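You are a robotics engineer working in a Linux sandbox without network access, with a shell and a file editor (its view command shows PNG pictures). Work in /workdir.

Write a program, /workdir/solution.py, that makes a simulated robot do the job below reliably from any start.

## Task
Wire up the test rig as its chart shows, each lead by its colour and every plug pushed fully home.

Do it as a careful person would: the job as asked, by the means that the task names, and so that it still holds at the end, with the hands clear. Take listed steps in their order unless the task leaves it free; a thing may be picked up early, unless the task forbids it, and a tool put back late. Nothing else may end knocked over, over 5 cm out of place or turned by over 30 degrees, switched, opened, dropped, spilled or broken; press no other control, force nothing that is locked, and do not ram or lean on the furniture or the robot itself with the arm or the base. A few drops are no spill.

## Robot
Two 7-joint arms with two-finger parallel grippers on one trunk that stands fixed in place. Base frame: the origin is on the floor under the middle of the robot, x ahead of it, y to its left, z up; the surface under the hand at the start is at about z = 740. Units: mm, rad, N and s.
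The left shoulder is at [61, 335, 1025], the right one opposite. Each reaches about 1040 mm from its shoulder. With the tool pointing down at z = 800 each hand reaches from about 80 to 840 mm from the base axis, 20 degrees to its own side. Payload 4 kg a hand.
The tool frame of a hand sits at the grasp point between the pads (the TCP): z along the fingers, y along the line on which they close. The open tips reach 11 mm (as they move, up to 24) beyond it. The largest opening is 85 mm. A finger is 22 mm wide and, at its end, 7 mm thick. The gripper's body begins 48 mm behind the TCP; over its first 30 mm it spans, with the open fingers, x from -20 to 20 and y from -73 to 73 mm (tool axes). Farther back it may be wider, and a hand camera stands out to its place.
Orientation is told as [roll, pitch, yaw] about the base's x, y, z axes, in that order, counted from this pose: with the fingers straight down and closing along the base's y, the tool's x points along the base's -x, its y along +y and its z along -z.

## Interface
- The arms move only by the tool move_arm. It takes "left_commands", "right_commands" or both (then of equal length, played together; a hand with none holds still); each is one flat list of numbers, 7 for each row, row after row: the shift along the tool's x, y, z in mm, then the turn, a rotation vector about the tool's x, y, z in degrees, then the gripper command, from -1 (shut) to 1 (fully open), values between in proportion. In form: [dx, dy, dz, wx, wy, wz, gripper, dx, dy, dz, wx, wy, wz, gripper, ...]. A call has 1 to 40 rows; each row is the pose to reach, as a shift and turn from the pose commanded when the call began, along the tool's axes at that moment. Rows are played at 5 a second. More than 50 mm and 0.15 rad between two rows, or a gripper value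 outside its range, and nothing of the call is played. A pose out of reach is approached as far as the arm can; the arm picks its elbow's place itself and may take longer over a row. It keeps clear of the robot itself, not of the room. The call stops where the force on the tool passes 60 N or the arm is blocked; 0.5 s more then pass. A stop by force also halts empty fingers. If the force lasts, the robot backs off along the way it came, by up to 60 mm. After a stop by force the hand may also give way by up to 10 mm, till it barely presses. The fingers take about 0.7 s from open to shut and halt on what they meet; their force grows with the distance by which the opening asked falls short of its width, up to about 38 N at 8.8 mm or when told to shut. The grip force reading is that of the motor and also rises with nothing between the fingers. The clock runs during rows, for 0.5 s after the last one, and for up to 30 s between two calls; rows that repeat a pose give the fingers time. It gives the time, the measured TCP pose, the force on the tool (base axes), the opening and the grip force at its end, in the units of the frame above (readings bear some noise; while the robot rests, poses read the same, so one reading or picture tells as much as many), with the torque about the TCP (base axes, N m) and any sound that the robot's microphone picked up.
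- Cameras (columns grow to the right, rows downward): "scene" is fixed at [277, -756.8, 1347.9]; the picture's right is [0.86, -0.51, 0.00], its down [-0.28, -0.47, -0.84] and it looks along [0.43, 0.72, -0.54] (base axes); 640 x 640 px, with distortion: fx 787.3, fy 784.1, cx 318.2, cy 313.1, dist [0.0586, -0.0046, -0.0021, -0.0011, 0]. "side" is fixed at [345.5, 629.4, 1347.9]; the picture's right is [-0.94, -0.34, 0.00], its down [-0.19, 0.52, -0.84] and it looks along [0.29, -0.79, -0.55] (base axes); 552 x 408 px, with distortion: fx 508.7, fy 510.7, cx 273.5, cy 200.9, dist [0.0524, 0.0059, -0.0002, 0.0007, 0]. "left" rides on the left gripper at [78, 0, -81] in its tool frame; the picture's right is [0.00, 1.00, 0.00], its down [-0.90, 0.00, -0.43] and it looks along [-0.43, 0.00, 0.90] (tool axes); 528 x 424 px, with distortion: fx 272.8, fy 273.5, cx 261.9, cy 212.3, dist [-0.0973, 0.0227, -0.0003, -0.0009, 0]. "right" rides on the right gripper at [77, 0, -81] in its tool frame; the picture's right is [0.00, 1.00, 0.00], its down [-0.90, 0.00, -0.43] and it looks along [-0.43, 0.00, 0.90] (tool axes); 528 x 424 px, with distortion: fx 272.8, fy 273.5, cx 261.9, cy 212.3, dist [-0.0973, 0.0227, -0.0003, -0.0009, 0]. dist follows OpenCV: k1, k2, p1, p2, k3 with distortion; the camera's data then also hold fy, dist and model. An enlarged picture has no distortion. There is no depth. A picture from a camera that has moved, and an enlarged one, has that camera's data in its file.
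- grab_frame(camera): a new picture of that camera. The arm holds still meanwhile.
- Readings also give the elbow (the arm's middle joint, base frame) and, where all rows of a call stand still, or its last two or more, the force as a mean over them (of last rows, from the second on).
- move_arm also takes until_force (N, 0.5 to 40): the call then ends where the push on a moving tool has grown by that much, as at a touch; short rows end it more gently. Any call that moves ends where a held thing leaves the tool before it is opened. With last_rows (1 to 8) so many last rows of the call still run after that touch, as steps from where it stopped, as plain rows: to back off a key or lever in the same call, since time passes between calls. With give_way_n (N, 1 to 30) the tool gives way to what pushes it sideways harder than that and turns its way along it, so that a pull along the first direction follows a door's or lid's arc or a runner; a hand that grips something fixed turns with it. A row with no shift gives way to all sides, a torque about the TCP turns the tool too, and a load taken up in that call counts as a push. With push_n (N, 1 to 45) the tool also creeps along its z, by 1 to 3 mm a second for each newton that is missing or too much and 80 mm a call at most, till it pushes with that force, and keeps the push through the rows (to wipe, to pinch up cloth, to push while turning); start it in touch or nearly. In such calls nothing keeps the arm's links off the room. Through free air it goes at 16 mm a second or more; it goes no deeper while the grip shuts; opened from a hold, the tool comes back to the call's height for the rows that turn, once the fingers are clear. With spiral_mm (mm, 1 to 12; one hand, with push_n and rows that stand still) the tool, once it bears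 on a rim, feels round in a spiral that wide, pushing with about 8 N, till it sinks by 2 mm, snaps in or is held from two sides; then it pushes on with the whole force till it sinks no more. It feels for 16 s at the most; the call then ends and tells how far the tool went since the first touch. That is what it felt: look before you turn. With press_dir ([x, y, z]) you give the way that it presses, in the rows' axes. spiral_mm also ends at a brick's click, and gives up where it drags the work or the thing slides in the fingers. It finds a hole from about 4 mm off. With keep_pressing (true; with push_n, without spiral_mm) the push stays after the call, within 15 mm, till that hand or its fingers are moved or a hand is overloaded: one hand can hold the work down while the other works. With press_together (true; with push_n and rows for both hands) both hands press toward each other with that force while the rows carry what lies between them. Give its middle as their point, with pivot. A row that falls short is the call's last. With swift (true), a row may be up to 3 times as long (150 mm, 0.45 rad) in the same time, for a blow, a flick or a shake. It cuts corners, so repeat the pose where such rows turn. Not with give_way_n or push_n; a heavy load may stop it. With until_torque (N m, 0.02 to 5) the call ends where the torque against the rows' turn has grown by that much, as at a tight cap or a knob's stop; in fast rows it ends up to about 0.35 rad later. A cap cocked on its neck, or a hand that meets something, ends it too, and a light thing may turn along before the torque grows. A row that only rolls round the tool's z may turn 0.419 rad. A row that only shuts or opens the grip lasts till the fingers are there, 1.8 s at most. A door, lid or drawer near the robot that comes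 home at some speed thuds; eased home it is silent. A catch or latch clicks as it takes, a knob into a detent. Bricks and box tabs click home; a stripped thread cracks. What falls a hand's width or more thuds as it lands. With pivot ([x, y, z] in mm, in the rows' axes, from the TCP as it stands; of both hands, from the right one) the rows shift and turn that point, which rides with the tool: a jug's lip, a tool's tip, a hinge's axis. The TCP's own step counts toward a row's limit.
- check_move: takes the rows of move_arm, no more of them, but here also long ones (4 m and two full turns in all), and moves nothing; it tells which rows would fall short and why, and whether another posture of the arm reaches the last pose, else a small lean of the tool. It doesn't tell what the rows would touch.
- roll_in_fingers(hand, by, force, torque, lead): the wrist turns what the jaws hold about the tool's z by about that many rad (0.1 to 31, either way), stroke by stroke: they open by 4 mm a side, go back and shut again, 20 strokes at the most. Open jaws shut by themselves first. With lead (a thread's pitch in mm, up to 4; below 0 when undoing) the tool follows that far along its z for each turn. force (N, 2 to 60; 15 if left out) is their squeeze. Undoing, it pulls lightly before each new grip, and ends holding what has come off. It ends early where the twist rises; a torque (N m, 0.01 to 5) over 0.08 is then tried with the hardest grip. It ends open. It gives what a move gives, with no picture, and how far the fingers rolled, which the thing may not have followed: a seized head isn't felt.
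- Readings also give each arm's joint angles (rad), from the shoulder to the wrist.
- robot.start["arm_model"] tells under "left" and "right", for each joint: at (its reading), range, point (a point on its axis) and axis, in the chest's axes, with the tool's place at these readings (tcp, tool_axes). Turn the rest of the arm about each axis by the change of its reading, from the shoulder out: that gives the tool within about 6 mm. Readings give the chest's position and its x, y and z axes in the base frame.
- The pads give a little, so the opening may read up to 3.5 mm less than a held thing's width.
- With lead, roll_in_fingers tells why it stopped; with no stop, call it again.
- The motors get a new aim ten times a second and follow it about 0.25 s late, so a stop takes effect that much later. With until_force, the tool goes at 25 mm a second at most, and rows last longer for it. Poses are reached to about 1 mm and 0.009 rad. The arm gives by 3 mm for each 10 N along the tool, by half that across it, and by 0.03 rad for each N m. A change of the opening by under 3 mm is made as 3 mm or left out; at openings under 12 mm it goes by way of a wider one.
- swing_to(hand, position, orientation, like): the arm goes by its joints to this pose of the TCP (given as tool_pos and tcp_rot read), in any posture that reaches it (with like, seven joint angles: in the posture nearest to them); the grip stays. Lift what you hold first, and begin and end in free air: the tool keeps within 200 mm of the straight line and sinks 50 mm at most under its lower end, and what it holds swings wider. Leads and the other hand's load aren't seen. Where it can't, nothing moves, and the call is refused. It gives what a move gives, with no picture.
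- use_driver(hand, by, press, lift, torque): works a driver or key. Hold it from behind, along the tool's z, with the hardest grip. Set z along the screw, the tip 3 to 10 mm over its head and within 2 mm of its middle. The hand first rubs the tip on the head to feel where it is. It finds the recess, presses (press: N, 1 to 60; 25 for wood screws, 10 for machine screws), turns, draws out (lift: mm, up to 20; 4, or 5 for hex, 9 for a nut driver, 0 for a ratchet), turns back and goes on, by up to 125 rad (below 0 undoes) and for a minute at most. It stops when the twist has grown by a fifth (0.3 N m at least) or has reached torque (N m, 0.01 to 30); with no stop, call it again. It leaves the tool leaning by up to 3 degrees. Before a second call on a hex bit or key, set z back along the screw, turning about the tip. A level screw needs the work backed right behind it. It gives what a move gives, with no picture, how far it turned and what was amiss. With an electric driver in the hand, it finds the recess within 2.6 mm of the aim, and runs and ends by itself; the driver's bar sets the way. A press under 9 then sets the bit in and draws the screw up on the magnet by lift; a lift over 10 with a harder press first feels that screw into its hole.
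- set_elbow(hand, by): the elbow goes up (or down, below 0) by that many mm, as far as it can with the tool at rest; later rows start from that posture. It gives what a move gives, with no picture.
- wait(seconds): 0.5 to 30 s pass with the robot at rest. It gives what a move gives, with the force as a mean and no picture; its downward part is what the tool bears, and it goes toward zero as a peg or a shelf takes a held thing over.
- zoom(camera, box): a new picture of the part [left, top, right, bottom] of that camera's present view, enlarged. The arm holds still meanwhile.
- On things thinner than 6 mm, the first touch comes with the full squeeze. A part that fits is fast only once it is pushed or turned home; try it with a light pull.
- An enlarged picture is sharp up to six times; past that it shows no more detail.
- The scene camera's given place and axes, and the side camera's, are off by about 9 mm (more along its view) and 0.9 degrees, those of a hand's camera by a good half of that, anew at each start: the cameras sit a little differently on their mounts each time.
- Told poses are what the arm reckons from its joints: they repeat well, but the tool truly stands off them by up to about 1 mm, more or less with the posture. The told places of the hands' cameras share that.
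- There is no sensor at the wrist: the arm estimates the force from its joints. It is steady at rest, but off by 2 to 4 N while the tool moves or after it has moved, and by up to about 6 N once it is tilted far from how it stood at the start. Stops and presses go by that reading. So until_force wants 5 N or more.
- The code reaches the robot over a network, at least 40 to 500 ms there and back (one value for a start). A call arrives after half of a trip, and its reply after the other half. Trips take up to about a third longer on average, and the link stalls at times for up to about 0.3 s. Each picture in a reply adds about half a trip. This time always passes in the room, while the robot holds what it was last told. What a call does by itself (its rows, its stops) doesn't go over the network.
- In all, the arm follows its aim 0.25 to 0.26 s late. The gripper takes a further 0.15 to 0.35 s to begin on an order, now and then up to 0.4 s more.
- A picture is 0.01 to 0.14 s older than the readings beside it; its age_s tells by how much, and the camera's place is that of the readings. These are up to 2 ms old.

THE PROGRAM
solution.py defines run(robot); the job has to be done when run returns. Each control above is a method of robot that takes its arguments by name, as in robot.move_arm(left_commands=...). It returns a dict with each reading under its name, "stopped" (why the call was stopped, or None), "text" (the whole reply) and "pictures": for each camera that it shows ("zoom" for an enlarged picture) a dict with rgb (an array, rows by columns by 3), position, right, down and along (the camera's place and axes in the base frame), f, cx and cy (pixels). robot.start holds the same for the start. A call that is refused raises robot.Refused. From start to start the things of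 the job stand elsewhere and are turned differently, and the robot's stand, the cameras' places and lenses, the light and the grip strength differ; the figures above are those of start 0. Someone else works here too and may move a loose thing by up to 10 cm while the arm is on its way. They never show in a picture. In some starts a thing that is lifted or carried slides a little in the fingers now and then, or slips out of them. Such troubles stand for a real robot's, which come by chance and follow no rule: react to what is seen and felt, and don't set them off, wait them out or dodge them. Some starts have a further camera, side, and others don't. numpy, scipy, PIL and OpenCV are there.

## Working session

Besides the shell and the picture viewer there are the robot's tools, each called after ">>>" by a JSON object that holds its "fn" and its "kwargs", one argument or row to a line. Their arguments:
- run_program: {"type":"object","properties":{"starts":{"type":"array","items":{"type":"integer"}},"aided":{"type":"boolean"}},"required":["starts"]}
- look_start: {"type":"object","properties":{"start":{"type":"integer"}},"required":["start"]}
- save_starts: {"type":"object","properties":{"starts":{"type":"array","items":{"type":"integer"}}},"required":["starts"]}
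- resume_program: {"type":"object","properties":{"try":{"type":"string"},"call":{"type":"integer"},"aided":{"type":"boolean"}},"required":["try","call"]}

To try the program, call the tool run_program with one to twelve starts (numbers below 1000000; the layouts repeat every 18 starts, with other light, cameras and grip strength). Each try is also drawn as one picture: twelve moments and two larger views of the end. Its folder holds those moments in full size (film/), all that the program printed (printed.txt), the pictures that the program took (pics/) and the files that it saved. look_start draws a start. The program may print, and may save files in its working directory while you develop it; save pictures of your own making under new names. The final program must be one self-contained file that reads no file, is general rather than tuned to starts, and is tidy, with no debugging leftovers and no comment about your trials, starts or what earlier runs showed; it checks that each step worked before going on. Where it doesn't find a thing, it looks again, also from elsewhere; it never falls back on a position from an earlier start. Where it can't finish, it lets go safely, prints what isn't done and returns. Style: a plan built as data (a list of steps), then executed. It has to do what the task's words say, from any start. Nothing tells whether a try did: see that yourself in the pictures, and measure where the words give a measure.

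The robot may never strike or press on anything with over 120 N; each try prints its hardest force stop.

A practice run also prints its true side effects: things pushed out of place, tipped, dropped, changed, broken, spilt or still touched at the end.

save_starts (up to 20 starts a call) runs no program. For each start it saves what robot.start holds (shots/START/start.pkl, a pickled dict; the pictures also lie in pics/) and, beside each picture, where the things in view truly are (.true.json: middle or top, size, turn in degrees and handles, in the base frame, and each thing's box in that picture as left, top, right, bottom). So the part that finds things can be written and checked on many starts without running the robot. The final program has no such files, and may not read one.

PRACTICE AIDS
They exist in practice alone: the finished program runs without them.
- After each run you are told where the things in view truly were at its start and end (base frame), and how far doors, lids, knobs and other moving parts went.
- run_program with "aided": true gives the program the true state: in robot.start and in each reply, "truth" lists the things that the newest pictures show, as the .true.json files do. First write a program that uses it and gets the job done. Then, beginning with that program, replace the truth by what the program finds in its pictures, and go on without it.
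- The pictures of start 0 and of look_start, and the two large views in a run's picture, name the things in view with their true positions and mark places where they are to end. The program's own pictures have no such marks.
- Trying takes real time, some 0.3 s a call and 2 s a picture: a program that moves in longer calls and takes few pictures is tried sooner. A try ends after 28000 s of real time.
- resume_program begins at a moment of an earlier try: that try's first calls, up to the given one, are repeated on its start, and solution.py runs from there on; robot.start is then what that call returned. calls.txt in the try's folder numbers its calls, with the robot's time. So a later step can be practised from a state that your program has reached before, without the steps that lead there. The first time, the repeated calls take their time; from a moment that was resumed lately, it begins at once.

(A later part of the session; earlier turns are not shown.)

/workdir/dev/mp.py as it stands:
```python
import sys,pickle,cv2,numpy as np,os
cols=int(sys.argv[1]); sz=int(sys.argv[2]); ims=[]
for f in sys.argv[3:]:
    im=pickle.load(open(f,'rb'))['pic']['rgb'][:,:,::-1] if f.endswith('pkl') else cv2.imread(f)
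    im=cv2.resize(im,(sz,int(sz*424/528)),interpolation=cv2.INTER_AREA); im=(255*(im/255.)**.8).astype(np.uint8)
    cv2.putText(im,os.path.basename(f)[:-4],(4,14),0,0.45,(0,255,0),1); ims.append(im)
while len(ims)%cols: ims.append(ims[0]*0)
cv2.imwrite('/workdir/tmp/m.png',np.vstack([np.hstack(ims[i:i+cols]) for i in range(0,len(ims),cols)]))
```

>>> {"fn": "run_program", "kwargs": {
  "starts": [1130,1151,1200,1069]
}}

```text
start 1130: the program ran to its end; ended at 928 s after 698 calls; force stops 0; side effects: none; picture: runs/033_start1130/film.png
truly, at the start (base frame, mm): blue lead middle [743.0, -455.0, 743.0]; blue plug middle [713.0, -383.0, 745.0], turned 7.0 degrees; blue plug middle [755.0, -378.0, 745.0], turned 7.0 degrees; yellow lead middle [616.0, -449.0, 743.0]; yellow plug middle [614.0, -370.0, 745.0], turned -14.0 degrees; yellow plug middle [655.0, -380.0, 745.0], turned -14.0 degrees; orange lead middle [440.0, -334.0, 743.0]; orange plug middle [396.0, -269.0, 745.0], turned 18.0 degrees; orange plug middle [436.0, -256.0, 745.0], turned 18.0 degrees; green lead middle [735.0, 127.0, 742.0]; green plug middle [679.0, 79.0, 743.0], turned -32.0 degrees; green plug middle [715.0, 56.0, 743.0], turned -32.0 degrees; purple lead middle [445.0, 73.0, 742.0]; purple plug middle [461.0, 1.0, 743.0], turned 28.0 degrees; purple plug middle [498.0, 21.0, 743.0], turned 28.0 degrees; car wheel middle [690.0, 371.0, 774.0], turned -90.0 degrees
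truly, at the end (base frame, mm): blue lead middle [633.0, -184.0, 879.0]; blue plug middle [643.0, -145.0, 794.0], turned -5.0 degrees; blue plug middle [643.0, -234.0, 823.0], turned -54.0 degrees; yellow lead middle [617.0, -182.0, 880.0]; yellow plug middle [615.0, -234.0, 824.0], turned 17.0 degrees; yellow plug middle [615.0, -145.0, 794.0], turned 60.0 degrees; orange lead middle [589.0, -183.0, 880.0]; orange plug middle [587.0, -234.0, 824.0], turned -1.0 degrees; orange plug middle [587.0, -145.0, 794.0], turned 50.0 degrees; green lead middle [633.0, 42.0, 807.0]; green plug middle [655.0, 22.0, 808.0], turned 89.0 degrees; green plug middle [580.0, 6.0, 778.0], turned 89.0 degrees; purple lead middle [610.0, -51.0, 846.0]; purple plug middle [580.0, -24.0, 778.0], turned -90.0 degrees; purple plug middle [593.0, -91.0, 794.0], turned -90.0 degrees; motor heatsink middle [510.0, 400.0, 749.0], turned -90.0 degrees
done: all leads are plugged in as the chart shows
SETBACKS
  6
  74s takefirst: FORCED lay down
  319s takefirst: FORCED lay down
  481s takefirst: FORCED lay down
  600s pluginL: the purple plug does not stay over receiver CH2
  627s unplugR: there is no purple plug in controller RX
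  779s takefirst: FORCED lay down
HOME [2, 2, 2, 2, 2] lag [0.8 1.4 2.6]

start 1151: the program ran to its end; ended at 816 s after 611 calls; force stops 0; side effects: none; picture: runs/033_start1151/film.png
truly, at the start (base frame, mm): blue lead middle [720.0, -294.0, 743.0]; blue plug middle [693.0, -221.0, 745.0], turned 5.0 degrees; blue plug middle [735.0, -217.0, 745.0], turned 5.0 degrees; yellow lead middle [579.0, -260.0, 743.0]; yellow plug middle [588.0, -183.0, 745.0], turned -23.0 degrees; yellow plug middle [627.0, -199.0, 745.0], turned -22.0 degrees; orange lead middle [417.0, -235.0, 743.0]; orange plug middle [443.0, -161.0, 745.0], turned -35.0 degrees; orange plug middle [478.0, -185.0, 745.0], turned -35.0 degrees; green lead middle [637.0, 304.0, 742.0]; green plug middle [614.0, 233.0, 743.0], turned -1.0 degrees; green plug middle [656.0, 232.0, 743.0], turned -1.0 degrees; purple lead middle [512.0, 327.0, 742.0]; purple plug middle [510.0, 253.0, 743.0], turned 14.0 degrees; purple plug middle [551.0, 263.0, 743.0], turned 14.0 degrees; wiring chart middle [870.0, 88.0, 873.0], turned -85.0 degrees
truly, at the end (base frame, mm): blue lead middle [646.0, -31.0, 880.0]; blue plug middle [643.0, -84.0, 824.0], turned 12.0 degrees; blue plug middle [643.0, 5.0, 793.0], turned 55.0 degrees; yellow lead middle [616.0, -32.0, 880.0]; yellow plug middle [615.0, -84.0, 824.0], turned 11.0 degrees; yellow plug middle [615.0, 5.0, 793.0], turned 54.0 degrees; orange lead middle [585.0, -34.0, 876.0]; orange plug middle [587.0, -84.0, 824.0], turned 4.0 degrees; orange plug middle [587.0, 5.0, 794.0], turned 50.0 degrees; green lead middle [628.0, 126.0, 827.0]; green plug middle [580.0, 156.0, 778.0], turned 90.0 degrees; green plug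 middle [655.0, 172.0, 808.0], turned 91.0 degrees; purple lead middle [555.0, 90.0, 837.0]; purple plug middle [580.0, 126.0, 778.0], turned -89.0 degrees; purple plug middle [593.0, 59.0, 794.0], turned -89.0 degrees; motor heatsink middle [510.0, 550.0, 749.0], turned -90.0 degrees
done: all leads are plugged in as the chart shows
SETBACKS
  6
  56s takefirst: FORCED lay down
  297s takefirst: FORCED lay down
  364s measureplugs: a orange plug has slipped from the fingers
  469s takefirst: FORCED lay down
  513s takefirst: stopped in row 4 (right hand): the held thing left the tool; the comma
  676s takefirst: FORCED lay down
HOME [2, 2, 2, 2, 2] lag [0.8 1.3 2.6]

start 1200: the program ran to its end; ended at 1397 s after 1010 calls; force stops 0; side effects: none; picture: runs/033_start1200/film.png
truly, at the start (base frame, mm): blue lead middle [721.0, -309.0, 743.0]; blue plug middle [679.0, -243.0, 745.0], turned 18.0 degrees; blue plug middle [719.0, -230.0, 745.0], turned 18.0 degrees; yellow lead middle [503.0, -171.0, 743.0]; yellow plug middle [477.0, -97.0, 745.0], turned 4.0 degrees; yellow plug middle [519.0, -94.0, 745.0], turned 4.0 degrees; orange lead middle [502.0, -306.0, 743.0]; orange plug middle [505.0, -229.0, 748.0], turned -18.0 degrees; orange plug middle [547.0, -241.0, 745.0], turned -20.0 degrees; green lead middle [780.0, 302.0, 742.0]; green plug middle [756.0, 232.0, 743.0], turned -2.0 degrees; green plug middle [798.0, 231.0, 743.0], turned -2.0 degrees; purple lead middle [512.0, 300.0, 742.0]; purple plug middle [499.0, 228.0, 743.0], turned 6.0 degrees; purple plug middle [541.0, 232.0, 743.0], turned 6.0 degrees; wiring chart middle [855.0, -32.0, 873.0], turned -92.0 degrees
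truly, at the end (base frame, mm): blue lead middle [633.0, -34.0, 879.0]; blue plug middle [643.0, 5.0, 794.0], turned -8.0 degrees; blue plug middle [643.0, -84.0, 824.0], turned -58.0 degrees; yellow lead middle [614.0, -32.0, 880.0]; yellow plug middle [615.0, -84.0, 823.0], turned 9.0 degrees; yellow plug middle [615.0, 5.0, 794.0], turned 55.0 degrees; orange lead middle [588.0, -31.0, 880.0]; orange plug middle [587.0, -84.0, 824.0], turned 3.0 degrees; orange plug middle [587.0, 5.0, 794.0], turned 55.0 degrees; green lead middle [631.0, 194.0, 808.0]; green plug middle [655.0, 172.0, 808.0], turned 90.0 degrees; green plug middle [580.0, 156.0, 778.0], turned 91.0 degrees; purple lead middle [480.0, 48.0, 745.0]; purple plug middle [460.0, 76.0, 746.0], turned 24.0 degrees; purple plug middle [471.0, -21.0, 745.0], turned -103.0 degrees; motor heatsink middle [510.0, 550.0, 749.0], turned -90.0 degrees
not done: purple lead at receiver CH2, purple lead at controller RX
SETBACKS
  17
  60s takefirst: FORCED lay down
  90s pickup: the fingers met something over the blue cord
  330s takefirst: FORCED lay down
  484s takefirst: FORCED lay down
  570s measureplugs: the purple plug sits badly in the left hand
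  760s takesecond: the hands would touch
  786s measureplugs: the purple plug sits badly in the left hand
  804s takesecond: the fingers did not get the purple plug
HOME [2, 2, 2, 0, 2] lag [0.8 1.3 4. ]

start 1069: the program ran to its end; ended at 950 s after 883 calls; force stops 0; side effects: none; picture: runs/033_start1069/film.png
truly, at the start (base frame, mm): blue lead middle [752.0, -362.0, 743.0]; blue plug middle [753.0, -284.0, 745.0], turned -16.0 degrees; blue plug middle [793.0, -296.0, 745.0], turned -16.0 degrees; yellow lead middle [492.0, -306.0, 743.0]; yellow plug middle [471.0, -231.0, 745.0], turned 0.0 degrees; yellow plug middle [513.0, -231.0, 745.0], turned 1.0 degrees; orange lead middle [492.0, -378.0, 745.0]; orange plug middle [451.0, -310.0, 745.0], turned 16.0 degrees; orange plug middle [494.0, -301.0, 745.0], turned 13.0 degrees; green lead middle [639.0, 254.0, 742.0]; green plug middle [635.0, 180.0, 743.0], turned 14.0 degrees; green plug middle [675.0, 190.0, 743.0], turned 14.0 degrees; purple lead middle [410.0, 143.0, 742.0]; purple plug middle [429.0, 71.0, 743.0], turned 31.0 degrees; purple plug middle [465.0, 93.0, 743.0], turned 31.0 degrees
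truly, at the end (base frame, mm): blue lead middle [634.0, -134.0, 879.0]; blue plug middle [643.0, -95.0, 793.0], turned -6.0 degrees; blue plug middle [643.0, -184.0, 824.0], turned -58.0 degrees; yellow lead middle [616.0, -131.0, 880.0]; yellow plug middle [615.0, -184.0, 824.0], turned 7.0 degrees; yellow plug middle [615.0, -95.0, 793.0], turned 56.0 degrees; orange lead middle [577.0, -133.0, 879.0]; orange plug middle [587.0, -95.0, 794.0], turned 0.0 degrees; orange plug middle [587.0, -184.0, 824.0], turned -61.0 degrees; green lead middle [632.0, 90.0, 804.0]; green plug middle [656.0, 72.0, 808.0], turned 91.0 degrees; green plug middle [580.0, 56.0, 778.0], turned 90.0 degrees; purple lead middle [591.0, -16.0, 792.0]; purple plug middle [580.0, 26.0, 778.0], turned 92.0 degrees; purple plug middle [593.0, -41.0, 794.0], turned 89.0 degrees; motor heatsink middle [510.0, 450.0, 749.0], turned -90.0 degrees
done: all leads are plugged in as the chart shows
SETBACKS
  10
  65s takefirst: FORCED lay down
  166s pickup: the orange lead is in the way of the yellow one
  313s takefirst: FORCED lay down
  456s takefirst: FORCED lay down
  510s takefirst: the fingers did not get the purple plug
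  610s takefirst: FORCED lay down
  700s takesecond: the green plug does not come to rest
  797s pluginR: the green plug does not go into receiver CH1
HOME [2, 2, 2, 2, 2] lag [0.8 1.4 3.5]
```

```bash
cd /workdir && grep -E "^\[|setback|MOVE|line " runs/033_start1200/log.txt | grep -v take_stock | cut -c1-150 | sed -n '/pick_up purple/,$p' | head -80
```

```text
[449 s c316 p74] pick_up purple [] w 16.7 16.7
    line 281 z [742. 742. 742. 742. 742. 742. 742. 742. 742. 742.] grips [(5, 'l', 9, 2), (6, 'l', 26, 8), (6, 'l', -9, 4)]
[468 s c326 p76] take_first purple [] w 0.8 24.0
setback: FORCED lay down
[484 s c335 p78] lay_down purple [] w 25.9 11.1
[503 s c343 p79] pick_up purple [] w 25.9 25.9
    line 279 z [742. 742. 742. 742. 742. 742. 742. 742. 742. 742.] grips [(14, 'r', -77, 1), (14, 'r', -68, 5), (15, 'r', -58, 11)]
[526 s c354 p81] take_first purple [] w 22.7 0.8
[550 s c368 p85] take_second purple [] w 11.1 25.7
[563 s c375 p87] measure_plugs purple [] w 11.1 10.8
setback: the purple plug sits badly in the left hand
[570 s c380 p89] take_second purple [] w 25.9 10.8
[607 s c394 p94] measure_plugs purple [] w 10.8 11.1
[611 s c399 p98] plug_in purple ['right'] w 11.1 10.8
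[641 s c421 p101] plug_in purple ['left'] w 10.8 18.1
  File "solution.py", line 1884, in execute
  File "solution.py", line 1769, in execute
  File "solution.py", line 1832, in f
  File "solution.py", line 1576, in plug_in
  File "solution.py", line 1576, in <genexpr>
  File "solution.py", line 1558, in sight_plug
  File "solution.py", line 1832, in f
  File "solution.py", line 1500, in socket_views
  File "solution.py", line 1862, in find_rings
  File "solution.py", line 534, in find_rings
setback: operands could not be broadcast together with shapes (2,2) (0,0) 
[710 s c489 p111] plug_in purple ['left'] w 10.8 18.1
  File "solution.py", line 1884, in execute
  File "solution.py", line 1769, in execute
  File "solution.py", line 1832, in f
  File "solution.py", line 1576, in plug_in
  File "solution.py", line 1576, in <genexpr>
  File "solution.py", line 1558, in sight_plug
  File "solution.py", line 1832, in f
  File "solution.py", line 1500, in socket_views
  File "solution.py", line 1862, in find_rings
  File "solution.py", line 534, in find_rings
setback: operands could not be broadcast together with shapes (2,2) (0,0) 
[715 s c494 p113] plug_in purple ['left'] w 10.8 18.1
  File "solution.py", line 1884, in execute
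  File "solution.py", line 1769, in execute
  File "solution.py", line 1832, in f
  File "solution.py", line 1576, in plug_in
  File "solution.py", line 1576, in <genexpr>
  File "solution.py", line 1558, in sight_plug
  File "solution.py", line 1832, in f
  File "solution.py", line 1500, in socket_views
  File "solution.py", line 1862, in find_rings
  File "solution.py", line 534, in find_rings
setback: operands could not be broadcast together with shapes (2,2) (0,0) 
[721 s c499 p115] lay_down purple [] w 10.8 18.1
[725 s c501 p115] unplug purple ['right'] w 25.9 18.1
[741 s c510 p115] take_second purple [] w 25.9 11.1
    MOVE the hands would touch take 1399 [('left', array([ 17.2, -87.3, -38. ]), 647, array([-0.2,  0.9, -1.9,  2.2,  1.7,  1.6,  1.3]))]
setback: the hands would touch
[760 s c518 p117] take_second purple [] w 25.9 11.1
[778 s c529 p121] measure_plugs purple [] w 10.8 11.1
setback: the purple plug sits badly in the left hand
[786 s c534 p123] take_second purple [] w 25.9 10.8
setback: the fingers did not get the purple plug
[804 s c543 p125] lay_down purple [] w 25.7 11.1
[825 s c551 p126] pick_up purple [] w 25.7 25.9
    line 258 z [742. 742. 742. 742. 742. 742. 742. 742. 742.] grips [(30, 'r', -57, 17), (30, 'l', -47, 23), (33, 'l', 49, 25)]
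setback: the fingers met something over the purple cord
[844 s c560 p128] pick_up purple [] w 25.7 25.7
    line 253 z [745. 745. 746. 744. 742. 742. 742. 742. 750.] grips [(30, 'r', -58, 18), (31, 'l', -48, 24), (32, 'r', 47, 24)]
[869 s c574 p132] take_first purple [] w 25.7 1.1
    MOVE the hands would touch take 1410 [('left', array([ 14.1, -22.4, -34.1]), 601, array([-0.2,  1.3, -2.1,  1.2,  1.1,  1.7,  2. ]))]
setback: the hands would touch
[897 s c592 p140] take_first purple [] w 25.7 1.1
[923 s c604 p143] take_second purple [] w 10.8 25.9
[964 s c631 p155] measure_plugs purple [] w 10.8 11.1
setback: the purple plug sits badly in the left hand
[971 s c636 p157] lay_down purple [] w 25.9 11.1
[990 s c644 p158] pick_up purple [] w 25.9 25.9
    line 250 z [745. 745. 742. 742. 742. 746. 746. 744. 744.] grips [(1, 'r', -54, 0), (6, 'r', -54, 0), (6, 'r', -47, 6)]
[1018 s c659 p162] take_first purple [] w 22.7 1.6
[1041 s c671 p165] take_second purple [] w 11.1 26.5
[1067 s c681 p168] measure_plugs purple [] w 11.1 10.8
setback: the purple plug sits badly in the right hand
```

```bash
cd /workdir/runs/033_start1200 && ls *purple*.pkl | tr '\n' ' ' | sed 's/_purple_/_/g; s/.pkl//g'
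```

```text
075_pickup_left 076_pickup_left 077_takefirst_right 078_takefirst_right 079_laydown_left 080_pickup_right 081_pickup_right 082_takefirst_left 083_takefirst_left 084_takefirst_left 085_takefirst_left 086_takesecond_right 087_takesecond_right 088_measureplugs_left 089_measureplugs_right 090_takesecond_left 091_takesecond_left 092_takesecond_left 093_takesecond_left 094_takesecond_left 095_measureplugs_left 096_measureplugs_right 097_measureplugs_left 098_measureplugs_right 099_pluginR_left 100_pluginR_left 101_pluginR_right 102_pluginL_left 103_pluginL_right 104_pluginL_left 105_pluginL_right 106_pluginL_left 107_pluginL_right 108_pluginL_left 109_pluginL_right 110_pluginL_left 111_pluginL_right 112_pluginL_left 113_pluginL_right 114_pluginL_left 115_pluginL_right 116_takesecond_left 117_takesecond_left 118_takesecond_left 119_takesecond_left 120_takesecond_left 121_takesecond_left 122_measureplugs_left 123_measureplugs_right 124_takesecond_left 125_takesecond_left 126_laydown_left 127_pickup_right 128_pickup_right 129_pickup_right 130_pickup_right 131_pickup_right 132_pickup_right 133_takefirst_left 134_takefirst_left 135_takefirst_left 136_takefirst_left 137_takefirst_left 138_takefirst_left 139_takefirst_left 140_takefirst_left 141_takefirst_left 142_takefirst_left 143_takefirst_left 144_takesecond_right 145_takesecond_right 146_takesecond_right 147_takesecond_right 148_takesecond_right 149_takesecond_right 150_takesecond_right 151_takesecond_right 152_takesecond_right 153_takesecond_right 154_takesecond_right 155_takesecond_right 156_measureplugs_left 157_measureplugs_right 158_laydown_left 159_pickup_right 160_pickup_right 161_pickup_right 162_pickup_right 163_takefirst_left 164_takefirst_left 165_takefirst_left 166_takesecond_right 167_takesecond_right 168_takesecond_right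 169_measureplugs_left 170_measureplugs_right 171_measureplugs_left 172_measureplugs_right 173_laydown_right 
```

```bash
cd /workdir/runs/033_start1200 && sed -n '/^\[526 s/,/^\[715 s/p' log.txt | grep -v -E "File|^    [a-z_]+\(|^\s+\^" | cut -c1-210 | head -120; python3 ../../dev/mp.py 5 320 080_* 082_* 083_* 085_* 087_* 088_* 089_* 090_* 094_* 097_* 098_* 101_* 102_* 103_* 104_* 105_* 108_* 109_* 110_* 111_*
```

```text
[526 s c354 p81] take_first purple [] w 22.7 0.8
    elbow right 1387.8 -> 1326.0 [ 0.6  0.2 -0.7] [ 0.2  0.8 -1.6  1.2  1.3  1.9  1.2]
    p82 plugs [(array([ -3.6, -35.3,  -0. ]), 'tilt', array([-3.9,  2.2, 56.8]), 'yaw -8', 'err', None), (array([ 2.8, -3.2, 19.1]), 'tilt', array([-2.3, 47.2, 31.8]), 'yaw 13', 'err', None)] true 
    choice  tool z [ 41.5 -62.4 -66.2] yaw -19
    p83 plugs [(array([-0.4,  0.3,  0.3]), 'tilt', array([23.6, 42.6, 29.6]), 'yaw -24', 'err', None)] true 
    choice  tool z [ 19.5 -79.6 -57.3] yaw -42
    p84 plugs [(array([ 0.7, -0.2, -0.5]), 'tilt', array([ 2.8, 47.6, 31.2]), 'yaw -2', 'err', None)] true 
    choice  tool z [ 30.  -79.1 -53.2] yaw -41
    p85 plugs [(array([-0.7,  0.3,  0.3]), 'tilt', array([ 8.2, 46.9, 31.4]), 'yaw -7', 'err', None)] true 
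    choice  tool z [ 34.9 -76.1 -54.7] yaw -36
    grip left 0 -> 11.1 corner [ 557.    -1.1 1035. ]
    grip right 26.0 -> 25.7 corner [ 543.8  -10.3 1133.7]
    margins [((0.53, 4), 1077), ((0.14, 6), 1228)]
[550 s c368 p85] take_second purple [] w 11.1 25.7
    p86 plugs [(array([-12.6,   1.6,  -5.3]), 'tilt', array([-1.2, -4.8, 56.8]), 'yaw 11', 'err', None)] true 
    choice  tool z [ 65.7  42.2 -62.4] yaw 29
    p87 plugs [(array([ 1.9,  0.1, -0.2]), 'tilt', array([-1.5, -5.9, 56.7]), 'yaw 9', 'err', None)] true 
    choice  tool z [ 62.  48. -62.] yaw 33
    grip right 0 -> 10.8 corner [556.6  -2.1 902.4]
    margins [((0.41, 6), 1288), ((0.31, 4), 1168)]
[563 s c375 p87] measure_plugs purple [] w 11.1 10.8
    held left corner [-1.6 -0.4  8.4] lean 65.2 agree ['68/78', '53/76'] err None
    grip left 26.0 -> 25.9 corner [ 555.    55.5 1001.9]
setback: the purple plug sits badly in the left hand
[570 s c380 p89] take_stock  [] w 25.9 10.8
    margins [((0.42, 4), 1187), ((0.5, 4), 1242)]
[570 s c380 p89] take_second purple [] w 25.9 10.8
    p90 plugs [(array([14.5, -8.8,  1.5]), 'tilt', array([-42.1,   8.3,  37.5]), 'yaw 65', 'err', None)] true 
    choice FACE -55 tool z [ 76.8 -45.7 -44.9] yaw -15
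    p91 plugs [(array([-0.2,  1.3, 11.4]), 'tilt', array([ -5.3,  53.9, -17.8]), 'yaw 2', 'err', None)] true 
    choice  tool z [ 92.6 -36.8   8.5] yaw -165
    p92 plugs [(array([-6.8,  0.5, -0.4]), 'tilt', array([ 15.6,  50.9, -20.3]), 'yaw -52', 'err', None)] true 
    choice  tool z [ 44.3 -71.5 -54.1] yaw 103
    p93 plugs [(array([3.3, 0.7, 1.5]), 'tilt', array([ 25.5,  47.1, -19.7]), 'yaw -30', 'err', None)] true 
    choice  tool z [ 61.8 -78.4  -6.5] yaw 87
    p94 plugs [(array([-0.2,  0.6, -1.8]), 'tilt', array([ 11.5,  51.9, -20.6]), 'yaw -17', 'err', None)] true 
    choice  tool z [ 59.9 -78.5 -15.8] yaw 84
    grip left 0 -> 10.8 corner [575.3  -5.6 914. ]
    margins [((-0.01, 5), 834), ((0.27, 6), 1320)]
[607 s c394 p94] measure_plugs purple [] w 10.8 11.1
    held left corner [-4.7  0.2  4.9] lean 46.1 agree ['27/57', '30/68'] err None
    held right corner [1.6 0.3 5.9] lean 54.9 agree ['34/62', '54/69'] err None
    margins [((0.12, 6), 1408), ((0.5, 4), 1288)]
[611 s c399 p98] plug_in purple ['right'] w 11.1 10.8
    elbow left 1407.9 -> 1247.0 [-0.6 -0.2 -0.6] [-0.6  1.  -1.7  2.1  1.9  0.9  2. ]
    elbow right 1243.0 -> 1170.9 [ 0.5  0.2 -0.3] [ 0.3  1.2 -1.4  1.7  2.1  1.8  1.1]
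    ring left [array([-0.2,  0.3])]
    ring right [array([-1.3, -0.3])]
    held right corner [1.  0.  5.9] lean 55.3 agree ['34/57', '52/70'] err None
      ! c418 ['heard: snap']
        tip [-0.4  0.  -4.6] rot [ 0.   0.1 -0. ] F [-4.9 -2.1 11.2] cmd [-0.1 -0.1 -3.4] 10.8
        tip [-0.3 -0.3 -9.2] rot [ 0.2 -0.   0.4] F [-3.5 -0.8  5.2] cmd [-0.1  0.6 -3.5] 10.8
    pressed True 11
    grip right 17.5 -> 18.1 corner [593.2  59.5 794.8]
    margins [((0.24, 4), 1148), ((0.21, 6), 1131)]
[641 s c421 p101] plug_in purple ['left'] w 10.8 18.1
    ring left [array([-0.7,  0.1])]
    ring right [array([-0.2, -1.5])]
    held left corner [-3.9 -1.3  5. ] lean 53.5 agree ['47/81', '22/50'] err None
        tip [ 0.2 -0.2  1.2] rot [0.1 0.  0.1] F [-1.8  0.6  0.2] cmd [-0.6  0.9 -0.3] 10.8
        tip [ 0.4 -0.3 -0.2] rot [ 0.2 -0.   0.1] F [-2.5  0.5  3.3] cmd [-0.4  0.4  1.7] 10.8
        tip [-0.   0.1 -3. ] rot [0.2 0.  0.2] F [-3.3  0.1  2.9] cmd [0.  0.1 2.1] 10.8
        tip [ 0.3 -0.2 -5.1] rot [ 0.1 -0.   0.1] F [-2.9  0.5  4.5] cmd [-0.4  0.4  1.9] 10.8
        tip [-0.2 -0.5 -6.6] rot [-0.2  0.   0.1] F [-1.8 -0.6  5.3] cmd [0.2 0.3 0.9] 10.8
        tip [ 0.3 -0.9 -7.7] rot [0.1 0.1 0.2] F [-4.5  1.   6.7] cmd [-0.5  0.9 -0.4] 10.8
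        tip [ 0.4 -0.4 -8.8] rot [ 0.  -0.4 -0.4] F [-2.7 -0.3  7.5] cmd [ 0.1  0.3 -1.5] 10.8
        tip [ 0.7 -0.5 -9.2] rot [ 0.3 -0.1  0.4] F [-6.3  0.9 13.1] cmd [-0.5  1.4 -3.7] 10.8
        tip [ 0.6 -0.6 -9.2] rot [-0.  -0.3  0.1] F [-4.2  0.5 16.3] cmd [-0.4  1.2 -6. ] 10.8
        tip [ 1.  -0.6 -9.3] rot [-0.  -0.5  0.3] F [-4.8  0.3 19.2] cmd [-1.   1.6 -8.1] 10.8
        tip [ 1.1 -0.5 -9.3] rot [-0.  -0.4 -0.1] F [-4.1  1.4 22.5] cmd [ -1.4   1.6 -10.5] 11.1
        tip [ 1.9 -0.5 -9.9] rot [ 0.2 -0.3 -0.1] F [-2.8  1.3 25. ] cmd [ -2.7   2.1 -12.1] 11.1
        tip [  1.9  -0.5 -10.2] rot [-0.1 -0.3  0.3] F [ 0.7  0.7 26.7] cmd [ -3.4   2.1 -14.2] 11.1
        tip [  2.2  -0.3 -10.8] rot [ 0.1 -0.4  0.4] F [ 1.1 -1.3 30.1] cmd [ -4.9   2.3 -15.8] 11.1
        tip [  0.2   0.  -14.4] rot [0.  0.1 0.1] F [ 2.3  0.2 28.8] cmd [ -4.5   2.1 -14.7] 11.1
        tip [  0.2   0.1 -14.2] rot [0.1 0.  0.1] F [-0.9  0.1  1.5] cmd [ -6.    2.3 -17.1] 11.1
    pressed False 16
    ring left [array([-0.7, -0.1])]
    ring right [array([-0.2, -1.5])]
    held left corner [ 2.4 -1.4 -4.4] lean 55.4 agree ['18/87', '10/57'] err None
    ring left [array([-0.8,  0.2])]
    ring right [array([-0.3, -1.5])]
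    held NONE ['22/62', '6/25']
    held left corner [ 2.3 -1.  -3.9] lean 58.4 agree ['26/70'] err None
        tip [0.7 1.1 1.6] rot [ 0.1 -0.2  0.3] F [-0.8 -0.5  3.1] cmd [ 0.9 -1.2  1.1] 11.1
        tip [ 1.5 -0.3  1.3] rot [ 0.1  0.1 -0.2] F [-0.4 -0.2  3.8] cmd [-0.3  0.3  0.2] 11.1
        tip [ 1.4 -0.3  1.1] rot [ 0.1  0.1 -0.2] F [-0.5  0.   4.1] cmd [ 0.4 -0.7  0.3] 11.1
        tip [ 1.3 -0.2  1.6] rot [-0.   0.2 -0.2] F [-0.8 -0.9  2.4] cmd [ 0.1 -0.6 -0.1] 11.1
        tip [ 1.3 -0.4  0.6] rot [-0.2 -0.2 -0.1] F [-1.3 -0.4  4.4] cmd [ 0.  -0.1  1.4] 11.1
        tip [ 2.1 -0.9 -0.7] rot [-0.2 -0.5 -0.1] F [-1.  -1.1  4.9] cmd [-0.7  0.3  0.4] 10.8
        tip [ 1.6 -1.9 -3.3] rot [-0.2  0.3 -0.2] F [ 0.  -2.6  6.2] cmd [-0.3  1.5  0.5] 10.8
        tip [ 1.7 -0.1 -5.3] rot [-0.3  0.2 -0.3] F [ 1.  -3.4  6. ] cmd [-0.8  0.1  0.2] 10.8
        tip [ 1.9 -0.2 -5.5] rot [ 0.3  0.1 -0.4] F [-0.8 -1.4 11.1] cmd [-1.2  1.8 -1.9] 10.8
        tip [ 1.9 -0.3 -5.6] rot [-0.3 -0.4 -0. ] F [-1.1 -2.6 15.1] cmd [-1.3  1.4 -4.1] 10.8
        tip [ 1.9 -0.2 -5.6] rot [ 0.1 -0.4  0. ] F [-0.9 -1.7 17.9] cmd [-1.7  1.6 -6.5] 10.8
        tip [ 1.9 -0.3 -5.6] rot [-0.1 -0.2 -0.3] F [-1.  -0.6 22. ] cmd [-2.1  1.6 -8.9] 10.8
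        tip [ 1.9 -0.3 -5.6] rot [-0.1  0.1 -0.2] F [-0.6 -1.8 25.1] cmd [ -2.5   1.7 -11.1] 10.8
        tip [ 1.9 -0.3 -5.7] rot [-0.2 -0.2 -0.2] F [-1.6 -1.2 30.1] cmd [ -2.8   1.8 -13.4] 10.8
        tip [ 1.9 -0.3 -5.6] rot [-0.1 -0.4 -0.1] F [-1.3 -1.8 32.3] cmd [ -3.1   1.9 -15.7] 10.8
        tip [ 1.9 -0.3 -5.6] rot [-0.1  0.1 -0.2] F [-2.3 -0.2 34.9] cmd [ -3.7   2.  -18.2] 10.8
        tip [ 1.9 -0.3 -5.7] rot [-0.2 -0.3 -0.1] F [-2.8  0.  39.2] cmd [ -4.    2.1 -20.3] 10.8
        tip [ 1.7 -0.5 -5.1] rot [-0.3 -0.4 -0.2] F [-1.  -0.3  3. ] cmd [ -4.1   2.4 -23.2] 10.8
    pressed False 18
    ring left []
    ring right [array([-0.2, -1.5])]
    held NONE ['10/49', '15/45']
    held left corner [ 2.1 -0.7 -4.9] lean 63.4 agree ['14/81'] err None
        tip [-0.9  0.4 -0.6] rot [ 0.1 -0.   0.1] F [-2.1 -0.6  1. ] cmd [-0.2 -0.4  1.8] 10.8
        tip [-1.1 -0.7 -3. ] rot [ 0.1 -0.1  0. ] F [-1.9 -2.   1.9] cmd [-0.   0.6  1.8] 10.8
        tip [-0.7 -0.2 -4.1] rot [ 0.2 -0.1  0. ] F [-0.3 -2.6  3. ] cmd [-0.6 -0.1  0.5] 10.8
        tip [-0.7 -0.2 -4.2] rot [ 0.2 -0.2  0. ] F [-0.4 -2.4  4.5] cmd [-0.5  0.4 -1.6] 10.8
        tip [-0.6 -0.4 -4.3] rot [-0.2 -0.4  0.1] F [-1.7 -0.9  9.8] cmd [-0.9  0.5 -3.9] 10.8
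        tip [-0.6 -0.3 -4.3] rot [ 0.3 -0.1  0.1] F [-3.1 -0.4 14.3] cmd [-1.2  0.8 -6.3] 10.8
        tip [-0.6 -0.4 -4.3] rot [ 0.  -0.3  0.1] F [-3.3 -0.5 16. ] cmd [-1.5  1.  -8.5] 10.8
        tip [-0.6 -0.3 -4.4] rot [-0.1 -0.4  0.2] F [-3.  -1.5 21. ] cmd [ -1.9   1.1 -10.8] 10.8
        tip [-0.6 -0.3 -4.4] rot [-0.1 -0.2  0.2] F [-4.4 -0.1 24.7] cmd [ -2.4   1.3 -13.2] 10.8
        tip [-0.6 -0.4 -4.4] rot [-0.   0.   0.1] F [-3.7  0.2 28.4] cmd [ -2.8   1.7 -15.5] 10.8
        tip [-0.6 -0.4 -4.4] rot [-0.1 -0.3  0.1] F [-5.2  1.1 32.8] cmd [ -3.2   1.9 -17.7] 10.8
        tip [-0.6 -0.4 -4.4] rot [ 0.1 -0.4  0.1] F [-4.5  0.5 35.7] cmd [ -3.6   2.2 -20.1] 10.8
        tip [-0.6 -0.3 -4.5] rot [ 0.4 -0.1  0.3] F [-4.9 -1.4 37.8] cmd [ -4.1   2.6 -22.4] 10.8
        tip [-0.7 -0.4 -3.8] rot [ 0.2 -0.1  0.2] F [-1.4 -1.3  0.8] cmd [ -4.5   2.8 -25.3] 10.8
```

View /workdir/tmp/m.png

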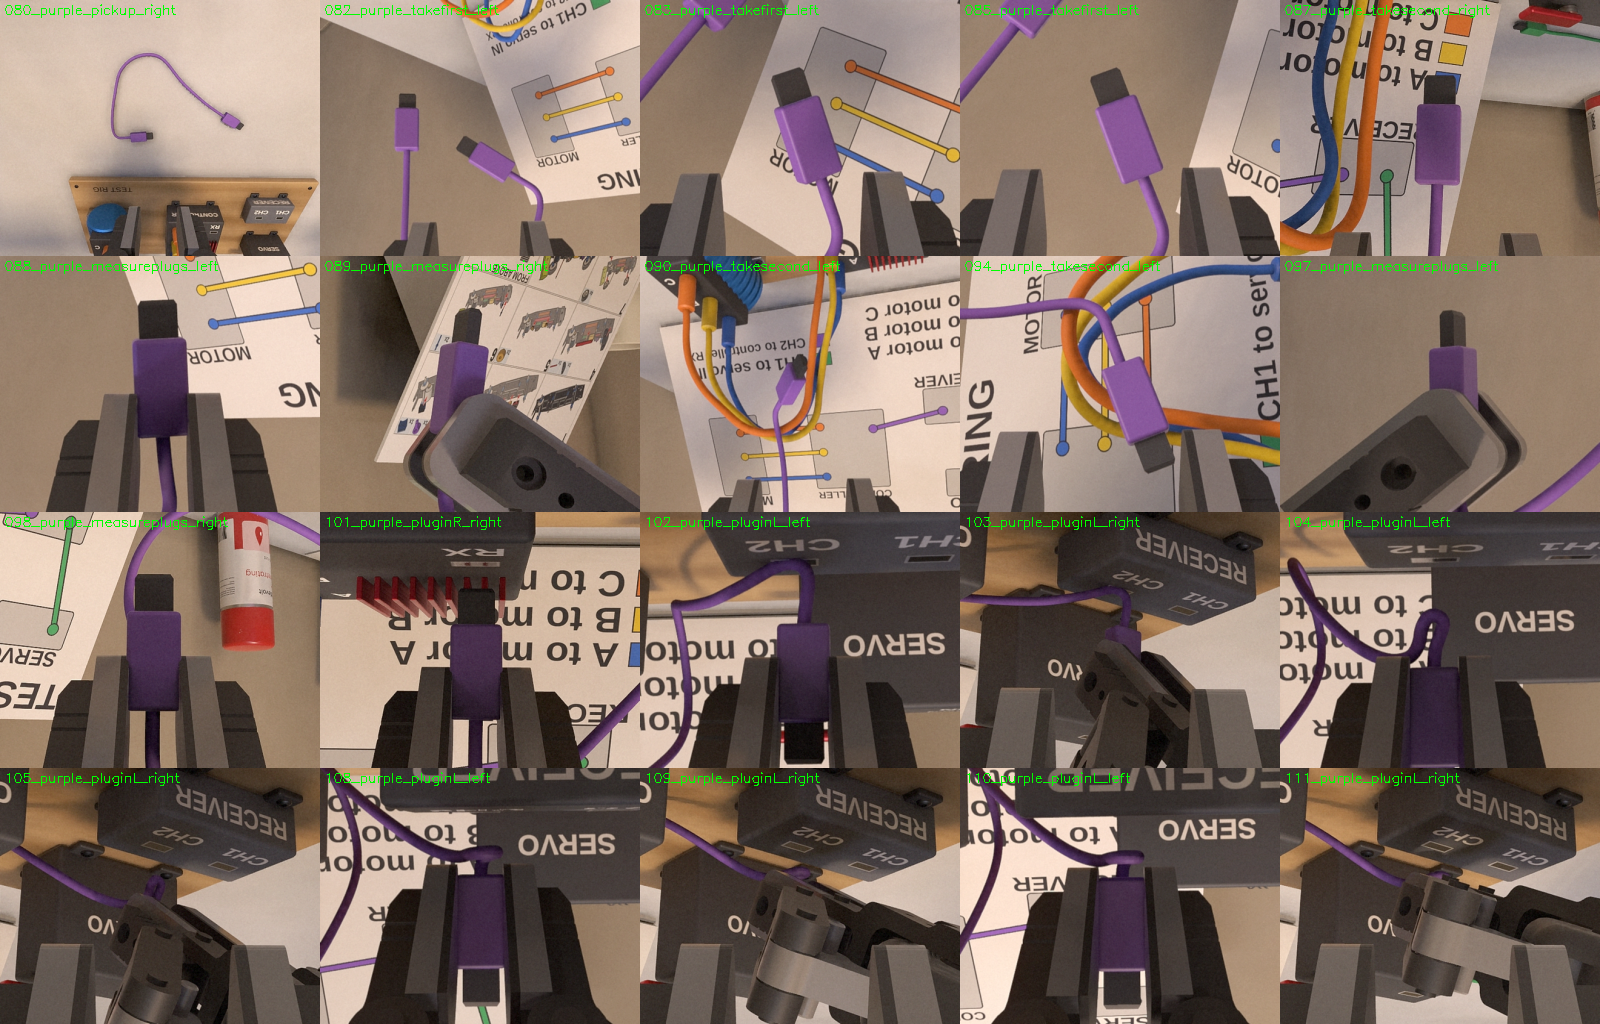

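```bash
cd /workdir && sed -n '/def fit_held/,/def bring_over/p' src/g_job.py
```

```text
    def fit_held(self, lead, hand, views, shifts, degrees):
        """The pose in the room of the plug in a hand, or None if the views do not agree on one."""
        if not all(self.grips_plug(lead, holder) for holder in lead.held):
            raise Trouble("a %s plug has slipped from the fingers" % lead.colour)
        expected = self.arms.tool(hand) @ squared(lead.held[hand])
        prior, fits = near_to(expected, shifts, degrees), []
        for ahead, up, tilt in ((0, 0, 0), (0, -5, 0), (4, 0, -12), (-4, 0, 12), (0, 5, 0), (5, -4, 0), (-5, -4, 0)):
            fits.append(fit_plug(views, lead.colour, lead.kind, expected @ pose(turn("y", tilt), [ahead, 0, up]), prior))
            if all(agree.sum() > max(25, 0.6 * len(agree)) for agree in fits[-1][1]):
                break
        plug, agreement = max(fits, key=lambda fit: sum(np.sqrt(agree.sum()) for agree in fit[1]))
        return plug if all(agree.sum() > max(12, 0.3 * len(agree)) for agree in agreement) else None

    def measure_plugs(self, lead):
        """Hold the plugs side by side, and see with both cameras how each sits in its fingers."""
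        arms = self.arms
        places = {hand: pose(upright(inward(hand, 42)), HUB + [0, SIDE[hand] * 55, -15]) for hand in HANDS}
        arms.move({hand: places[hand] @ inverse(lead.held[hand]) for hand in HANDS}, step=30, rest=1)
        for hand in HANDS:
            views = [arms.zoom(eye, carry(places[hand], [0, 0, 5]), 26) for eye in HANDS]
            plug = self.fit_held(lead, hand, views, (8, 0.7, 8), (1.5, 15, 2))
            if plug is None or not holds_well(lead.kind, inverse(arms.tool(hand)) @ plug):
                del lead.held[hand]
                self.let_go(hand)
                raise Trouble("the %s plug sits badly in the %s hand" % (lead.colour, hand))
            lead.held[hand] = inverse(arms.tool(hand)) @ plug

    # ---- plugging in

    def seat_of(self, lead, hand):
        """The pose of a hand's plug when it is home."""
        yaw = 0 if lead.kind.flat else inward(hand, 30 if hand == "right" else 25)
        return self.socket(lead.sockets[hand]) @ pose(turn("z", yaw))

    def over_socket(self, lead, hand, height):
        """The tool pose that has the plug's tip at a height over its socket."""
        return shifted(self.seat_of(lead, hand), UP * (height + lead.kind.nose)) @ inverse(lead.held[hand])

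    def socket_views(self, name):
        """A view from each hand, each shifted so that the socket lies just where it is seen."""
        point = self.socket(name)[:3, 3]
        views = {hand: self.arms.zoom(hand, point + 16 * UP, 27) for hand in HANDS}
        for view in views.values():
            for pixel in find_rings(view, self.rig, 4.5, [name], 0.42 if name in SLOTS else 0.6).values():
                view.centre = view.centre + pixel - view.project(point)
        return views

    def check_rig(self, lead):
        """Make sure that the rig has not been moved."""
        points = [self.socket(name)[:3, 3] for name in lead.sockets.values()]
        if not any(find_rings(self.arms.zoom(hand, points, 25), self.rig, 4.5, self.free_sockets()) for hand in HANDS):
            self.surveyed = False
            raise Trouble("the rig is no longer where it was")

    def bring_over(self, lead, hand):
```

```bash
cd /workdir/runs && grep -E "held .*corner|held NONE|^\[.*measure|sits" 033_start1200/log.txt | tail -16 | cut -c1-140; echo; grep -E "^\[|setback|held |pressed|MOVE" 033_start1130/log.txt | grep -v take_stock | sed -n '/^\[481/,/^\[7[0-9][0-9] s/p' | cut -c1-140; echo;  grep -E "^\[|setback|held |pressed|MOVE" 033_start1069/log.txt | grep -v take_stock | sed -n '/^\[610/,$p' | cut -c1-140
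```

```text
    held left corner [ 2.1 -0.7 -4.9] lean 63.4 agree ['14/81'] err None
[778 s c529 p121] measure_plugs purple [] w 10.8 11.1
    held left corner [-9.9  0.2 -0.2] lean 54.0 agree ['0/64', '21/96'] err None
setback: the purple plug sits badly in the left hand
[964 s c631 p155] measure_plugs purple [] w 10.8 11.1
    held NONE ['4/101', '0/81']
setback: the purple plug sits badly in the left hand
[1067 s c681 p168] measure_plugs purple [] w 11.1 10.8
    held left corner [-7.4  0.   4.3] lean 36.2 agree ['8/84', '18/104'] err None
    held NONE ['21/75', '0/65']
setback: the purple plug sits badly in the right hand
[1340 s c829 p210] measure_plugs green [] w 10.8 10.8
    held left corner [ 0.4 -0.1  6.4] lean 55.8 agree ['50/70', '39/63'] err None
    held right corner [-0.1  0.2  6.4] lean 56.4 agree ['41/64', '54/67'] err None
    held right corner [-1.  -0.7  6. ] lean 59.4 agree ['42/60', '48/79'] err None
    held left corner [ 0.  -0.1  6.7] lean 53.7 agree ['45/70', '40/57'] err None

[481 s c328 p75] lay_down purple [] w 26.0 11.2
[500 s c336 p76] pick_up purple [] w 25.5 26.0
[522 s c346 p78] take_first purple [] w 1.7 22.7
[545 s c360 p82] take_second purple [] w 26.3 11.2
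[561 s c367 p84] measure_plugs purple [] w 10.9 11.2
    held left corner [-1.8 -1.1  7.9] lean 55.6 agree ['65/87', '48/70'] err None
    held right corner [0.6 1.  5.8] lean 53.5 agree ['35/59', '68/86'] err None
[564 s c372 p88] plug_in purple ['right'] w 11.2 11.2
    held right corner [ 0.9 -0.6  5.8] lean 54.4 agree ['37/61', '49/65'] err None
    pressed True 10
[587 s c392 p91] plug_in purple ['left'] w 11.2 17.1
    held NONE ['55/82', '4/36']
    held left corner [-4.1 -1.2  6.4] lean 61.5 agree ['45/83'] err None
    held NONE ['48/83', '3/21']
    held left corner [-5.7 -1.4  6.4] lean 65.0 agree ['46/83'] err None
    held NONE ['56/83', '1/17']
    held left corner [-7.3 -1.3  5.2] lean 69.4 agree ['55/84'] err None
setback: the purple plug does not stay over receiver CH2
[601 s c404 p97] plug_in purple ['left'] w 10.9 17.1
setback: operands could not be broadcast together with shapes (2,2) (0,0) 
[608 s c410 p99] plug_in purple ['left'] w 10.9 17.1
setback: operands could not be broadcast together with shapes (2,2) (0,0) 
[614 s c415 p101] lay_down purple [] w 10.9 17.1
[617 s c417 p101] unplug purple ['right'] w 26.0 17.1
setback: there is no purple plug in controller RX
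[633 s c425 p101] pick_up purple [] w 26.0 26.0
[660 s c440 p106] take_first purple [] w 1.7 22.7
[681 s c452 p109] take_second purple [] w 25.5 10.9
[697 s c460 p111] measure_plugs purple [] w 11.2 10.9
    held left corner [-3.  -1.   7.7] lean 49.3 agree ['65/84', '46/70'] err None
    held right corner [2.4 0.9 6.2] lean 56.6 agree ['37/57', '64/89'] err None
[700 s c465 p115] plug_in purple ['right'] w 11.2 10.9

[610 s c458 p103] lay_down green [] w 25.7 11.3
[627 s c466 p104] pick_up green [] w 25.7 25.7
[652 s c480 p106] take_first green [] w 25.7 0.5
[670 s c490 p108] take_second green [] w 11.3 25.9
setback: the green plug does not come to rest
[700 s c514 p118] take_second green [] w 10.8 25.9
[714 s c522 p120] measure_plugs green [] w 10.8 11.3
    held left corner [-3.  -0.1  7.1] lean 55.6 agree ['49/66', '48/72'] err None
    held right corner [-8.7  2.9  4.1] lean 55.4 agree ['72/85', '48/77'] err None
[718 s c527 p124] plug_in green ['right'] w 11.3 11.3
    held right corner [-10.    3.3   3.4] lean 56.4 agree ['35/55', '40/77'] err None
    held right corner [-10.1   3.3   3.5] lean 54.3 agree ['21/41', '48/77'] err None
    pressed False 10
    held right corner [-10.8   3.1   3.9] lean 52.7 agree ['24/45', '42/77'] err None
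    pressed False 7
    held right corner [-10.5   3.3   4. ] lean 53.4 agree ['27/47', '46/77'] err None
    pressed False 9
    held right corner [-10.4   3.1   3.7] lean 53.8 agree ['23/43', '45/77'] err None
    pressed False 6
    held right corner [-11.1   3.2   3.8] lean 52.3 agree ['24/45', '46/76'] err None
    pressed False 10
    held right corner [-10.9   3.2   4.1] lean 52.3 agree ['24/44', '46/76'] err None
    pressed False 10
    held right corner [-11.1   2.7   4.1] lean 52.0 agree ['25/46', '48/78'] err None
    pressed False 10
setback: the green plug does not go into receiver CH1
[799 s c626 p141] measure_plugs green [] w 11.3 11.3
    held left corner [-2.7 -0.2  7.2] lean 55.4 agree ['50/66', '51/72'] err None
    held right corner [-9.8  1.6  4.7] lean 51.7 agree ['62/93', '46/78'] err None
[802 s c631 p145] plug_in green ['right'] w 11.3 11.3
    held right corner [-10.9   2.8   3.8] lean 55.0 agree ['40/65', '44/77'] err None
    held right corner [-10.9   2.7   4. ] lean 52.8 agree ['26/49', '41/77'] err None
    pressed False 6
    held right corner [-11.    2.5   4.2] lean 52.2 agree ['28/52', '43/78'] err None
    pressed False 10
    held right corner [-10.9   2.7   4.1] lean 53.1 agree ['26/51', '38/77'] err None
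    pressed False 6
    held right corner [-11.8   2.2   4.3] lean 51.3 agree ['28/53', '42/78'] err None
    pressed False 6
    held right corner [-12.1   2.6   4.4] lean 51.0 agree ['30/54', '49/77'] err None
    pressed False 6
    held right corner [-12.1   2.3   4.6] lean 50.2 agree ['30/54', '37/78'] err None
    pressed False 10
    held right corner [-11.9   2.2   4.7] lean 49.6 agree ['30/54', '39/78'] err None
    pressed False 9
setback: the green plug does not go into receiver CH1
[876 s c721 p162] measure_plugs green [] w 11.3 11.3
    held left corner [-3.  -0.3  7.3] lean 55.5 agree ['49/67', '50/73'] err None
    held right corner [-10.4   2.9   5.7] lean 50.1 agree ['52/96', '50/79'] err None
setback: the green plug sits badly in the right hand
[882 s c728 p166] take_second green [] w 11.3 25.7
[902 s c739 p169] measure_plugs green [] w 10.8 11.3
    held left corner [-3.4 -0.3  7.4] lean 55.5 agree ['48/67', '50/72'] err None
    held right corner [2.9 2.5 8.5] lean 39.1 agree ['44/69', '56/92'] err None
[906 s c744 p173] plug_in green ['right'] w 11.3 11.3
    held right corner [1.6 1.5 7.9] lean 37.7 agree ['46/68', '65/89'] err None
    pressed True 9
[924 s c763 p176] plug_in green ['left'] w 11.3 17.5
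    held left corner [-1.3  0.2  7.2] lean 51.3 agree ['58/68', '27/56'] err None
    pressed True 11
[944 s c781 p178] inspect  [] w 17.5 17.5
[946 s c786 p182] stand_clear  [] w 17.5 17.5
```

```bash
cd /workdir/runs && python3 ../dev/mp.py 5 320 033_start1200/{121,122,123,155,156,157,168,169,171,172}_* 033_start1130/{091,092,093,096,097}_* 033_start1069/{120,123,124,126,127}_*
```

```text
(no output)
```

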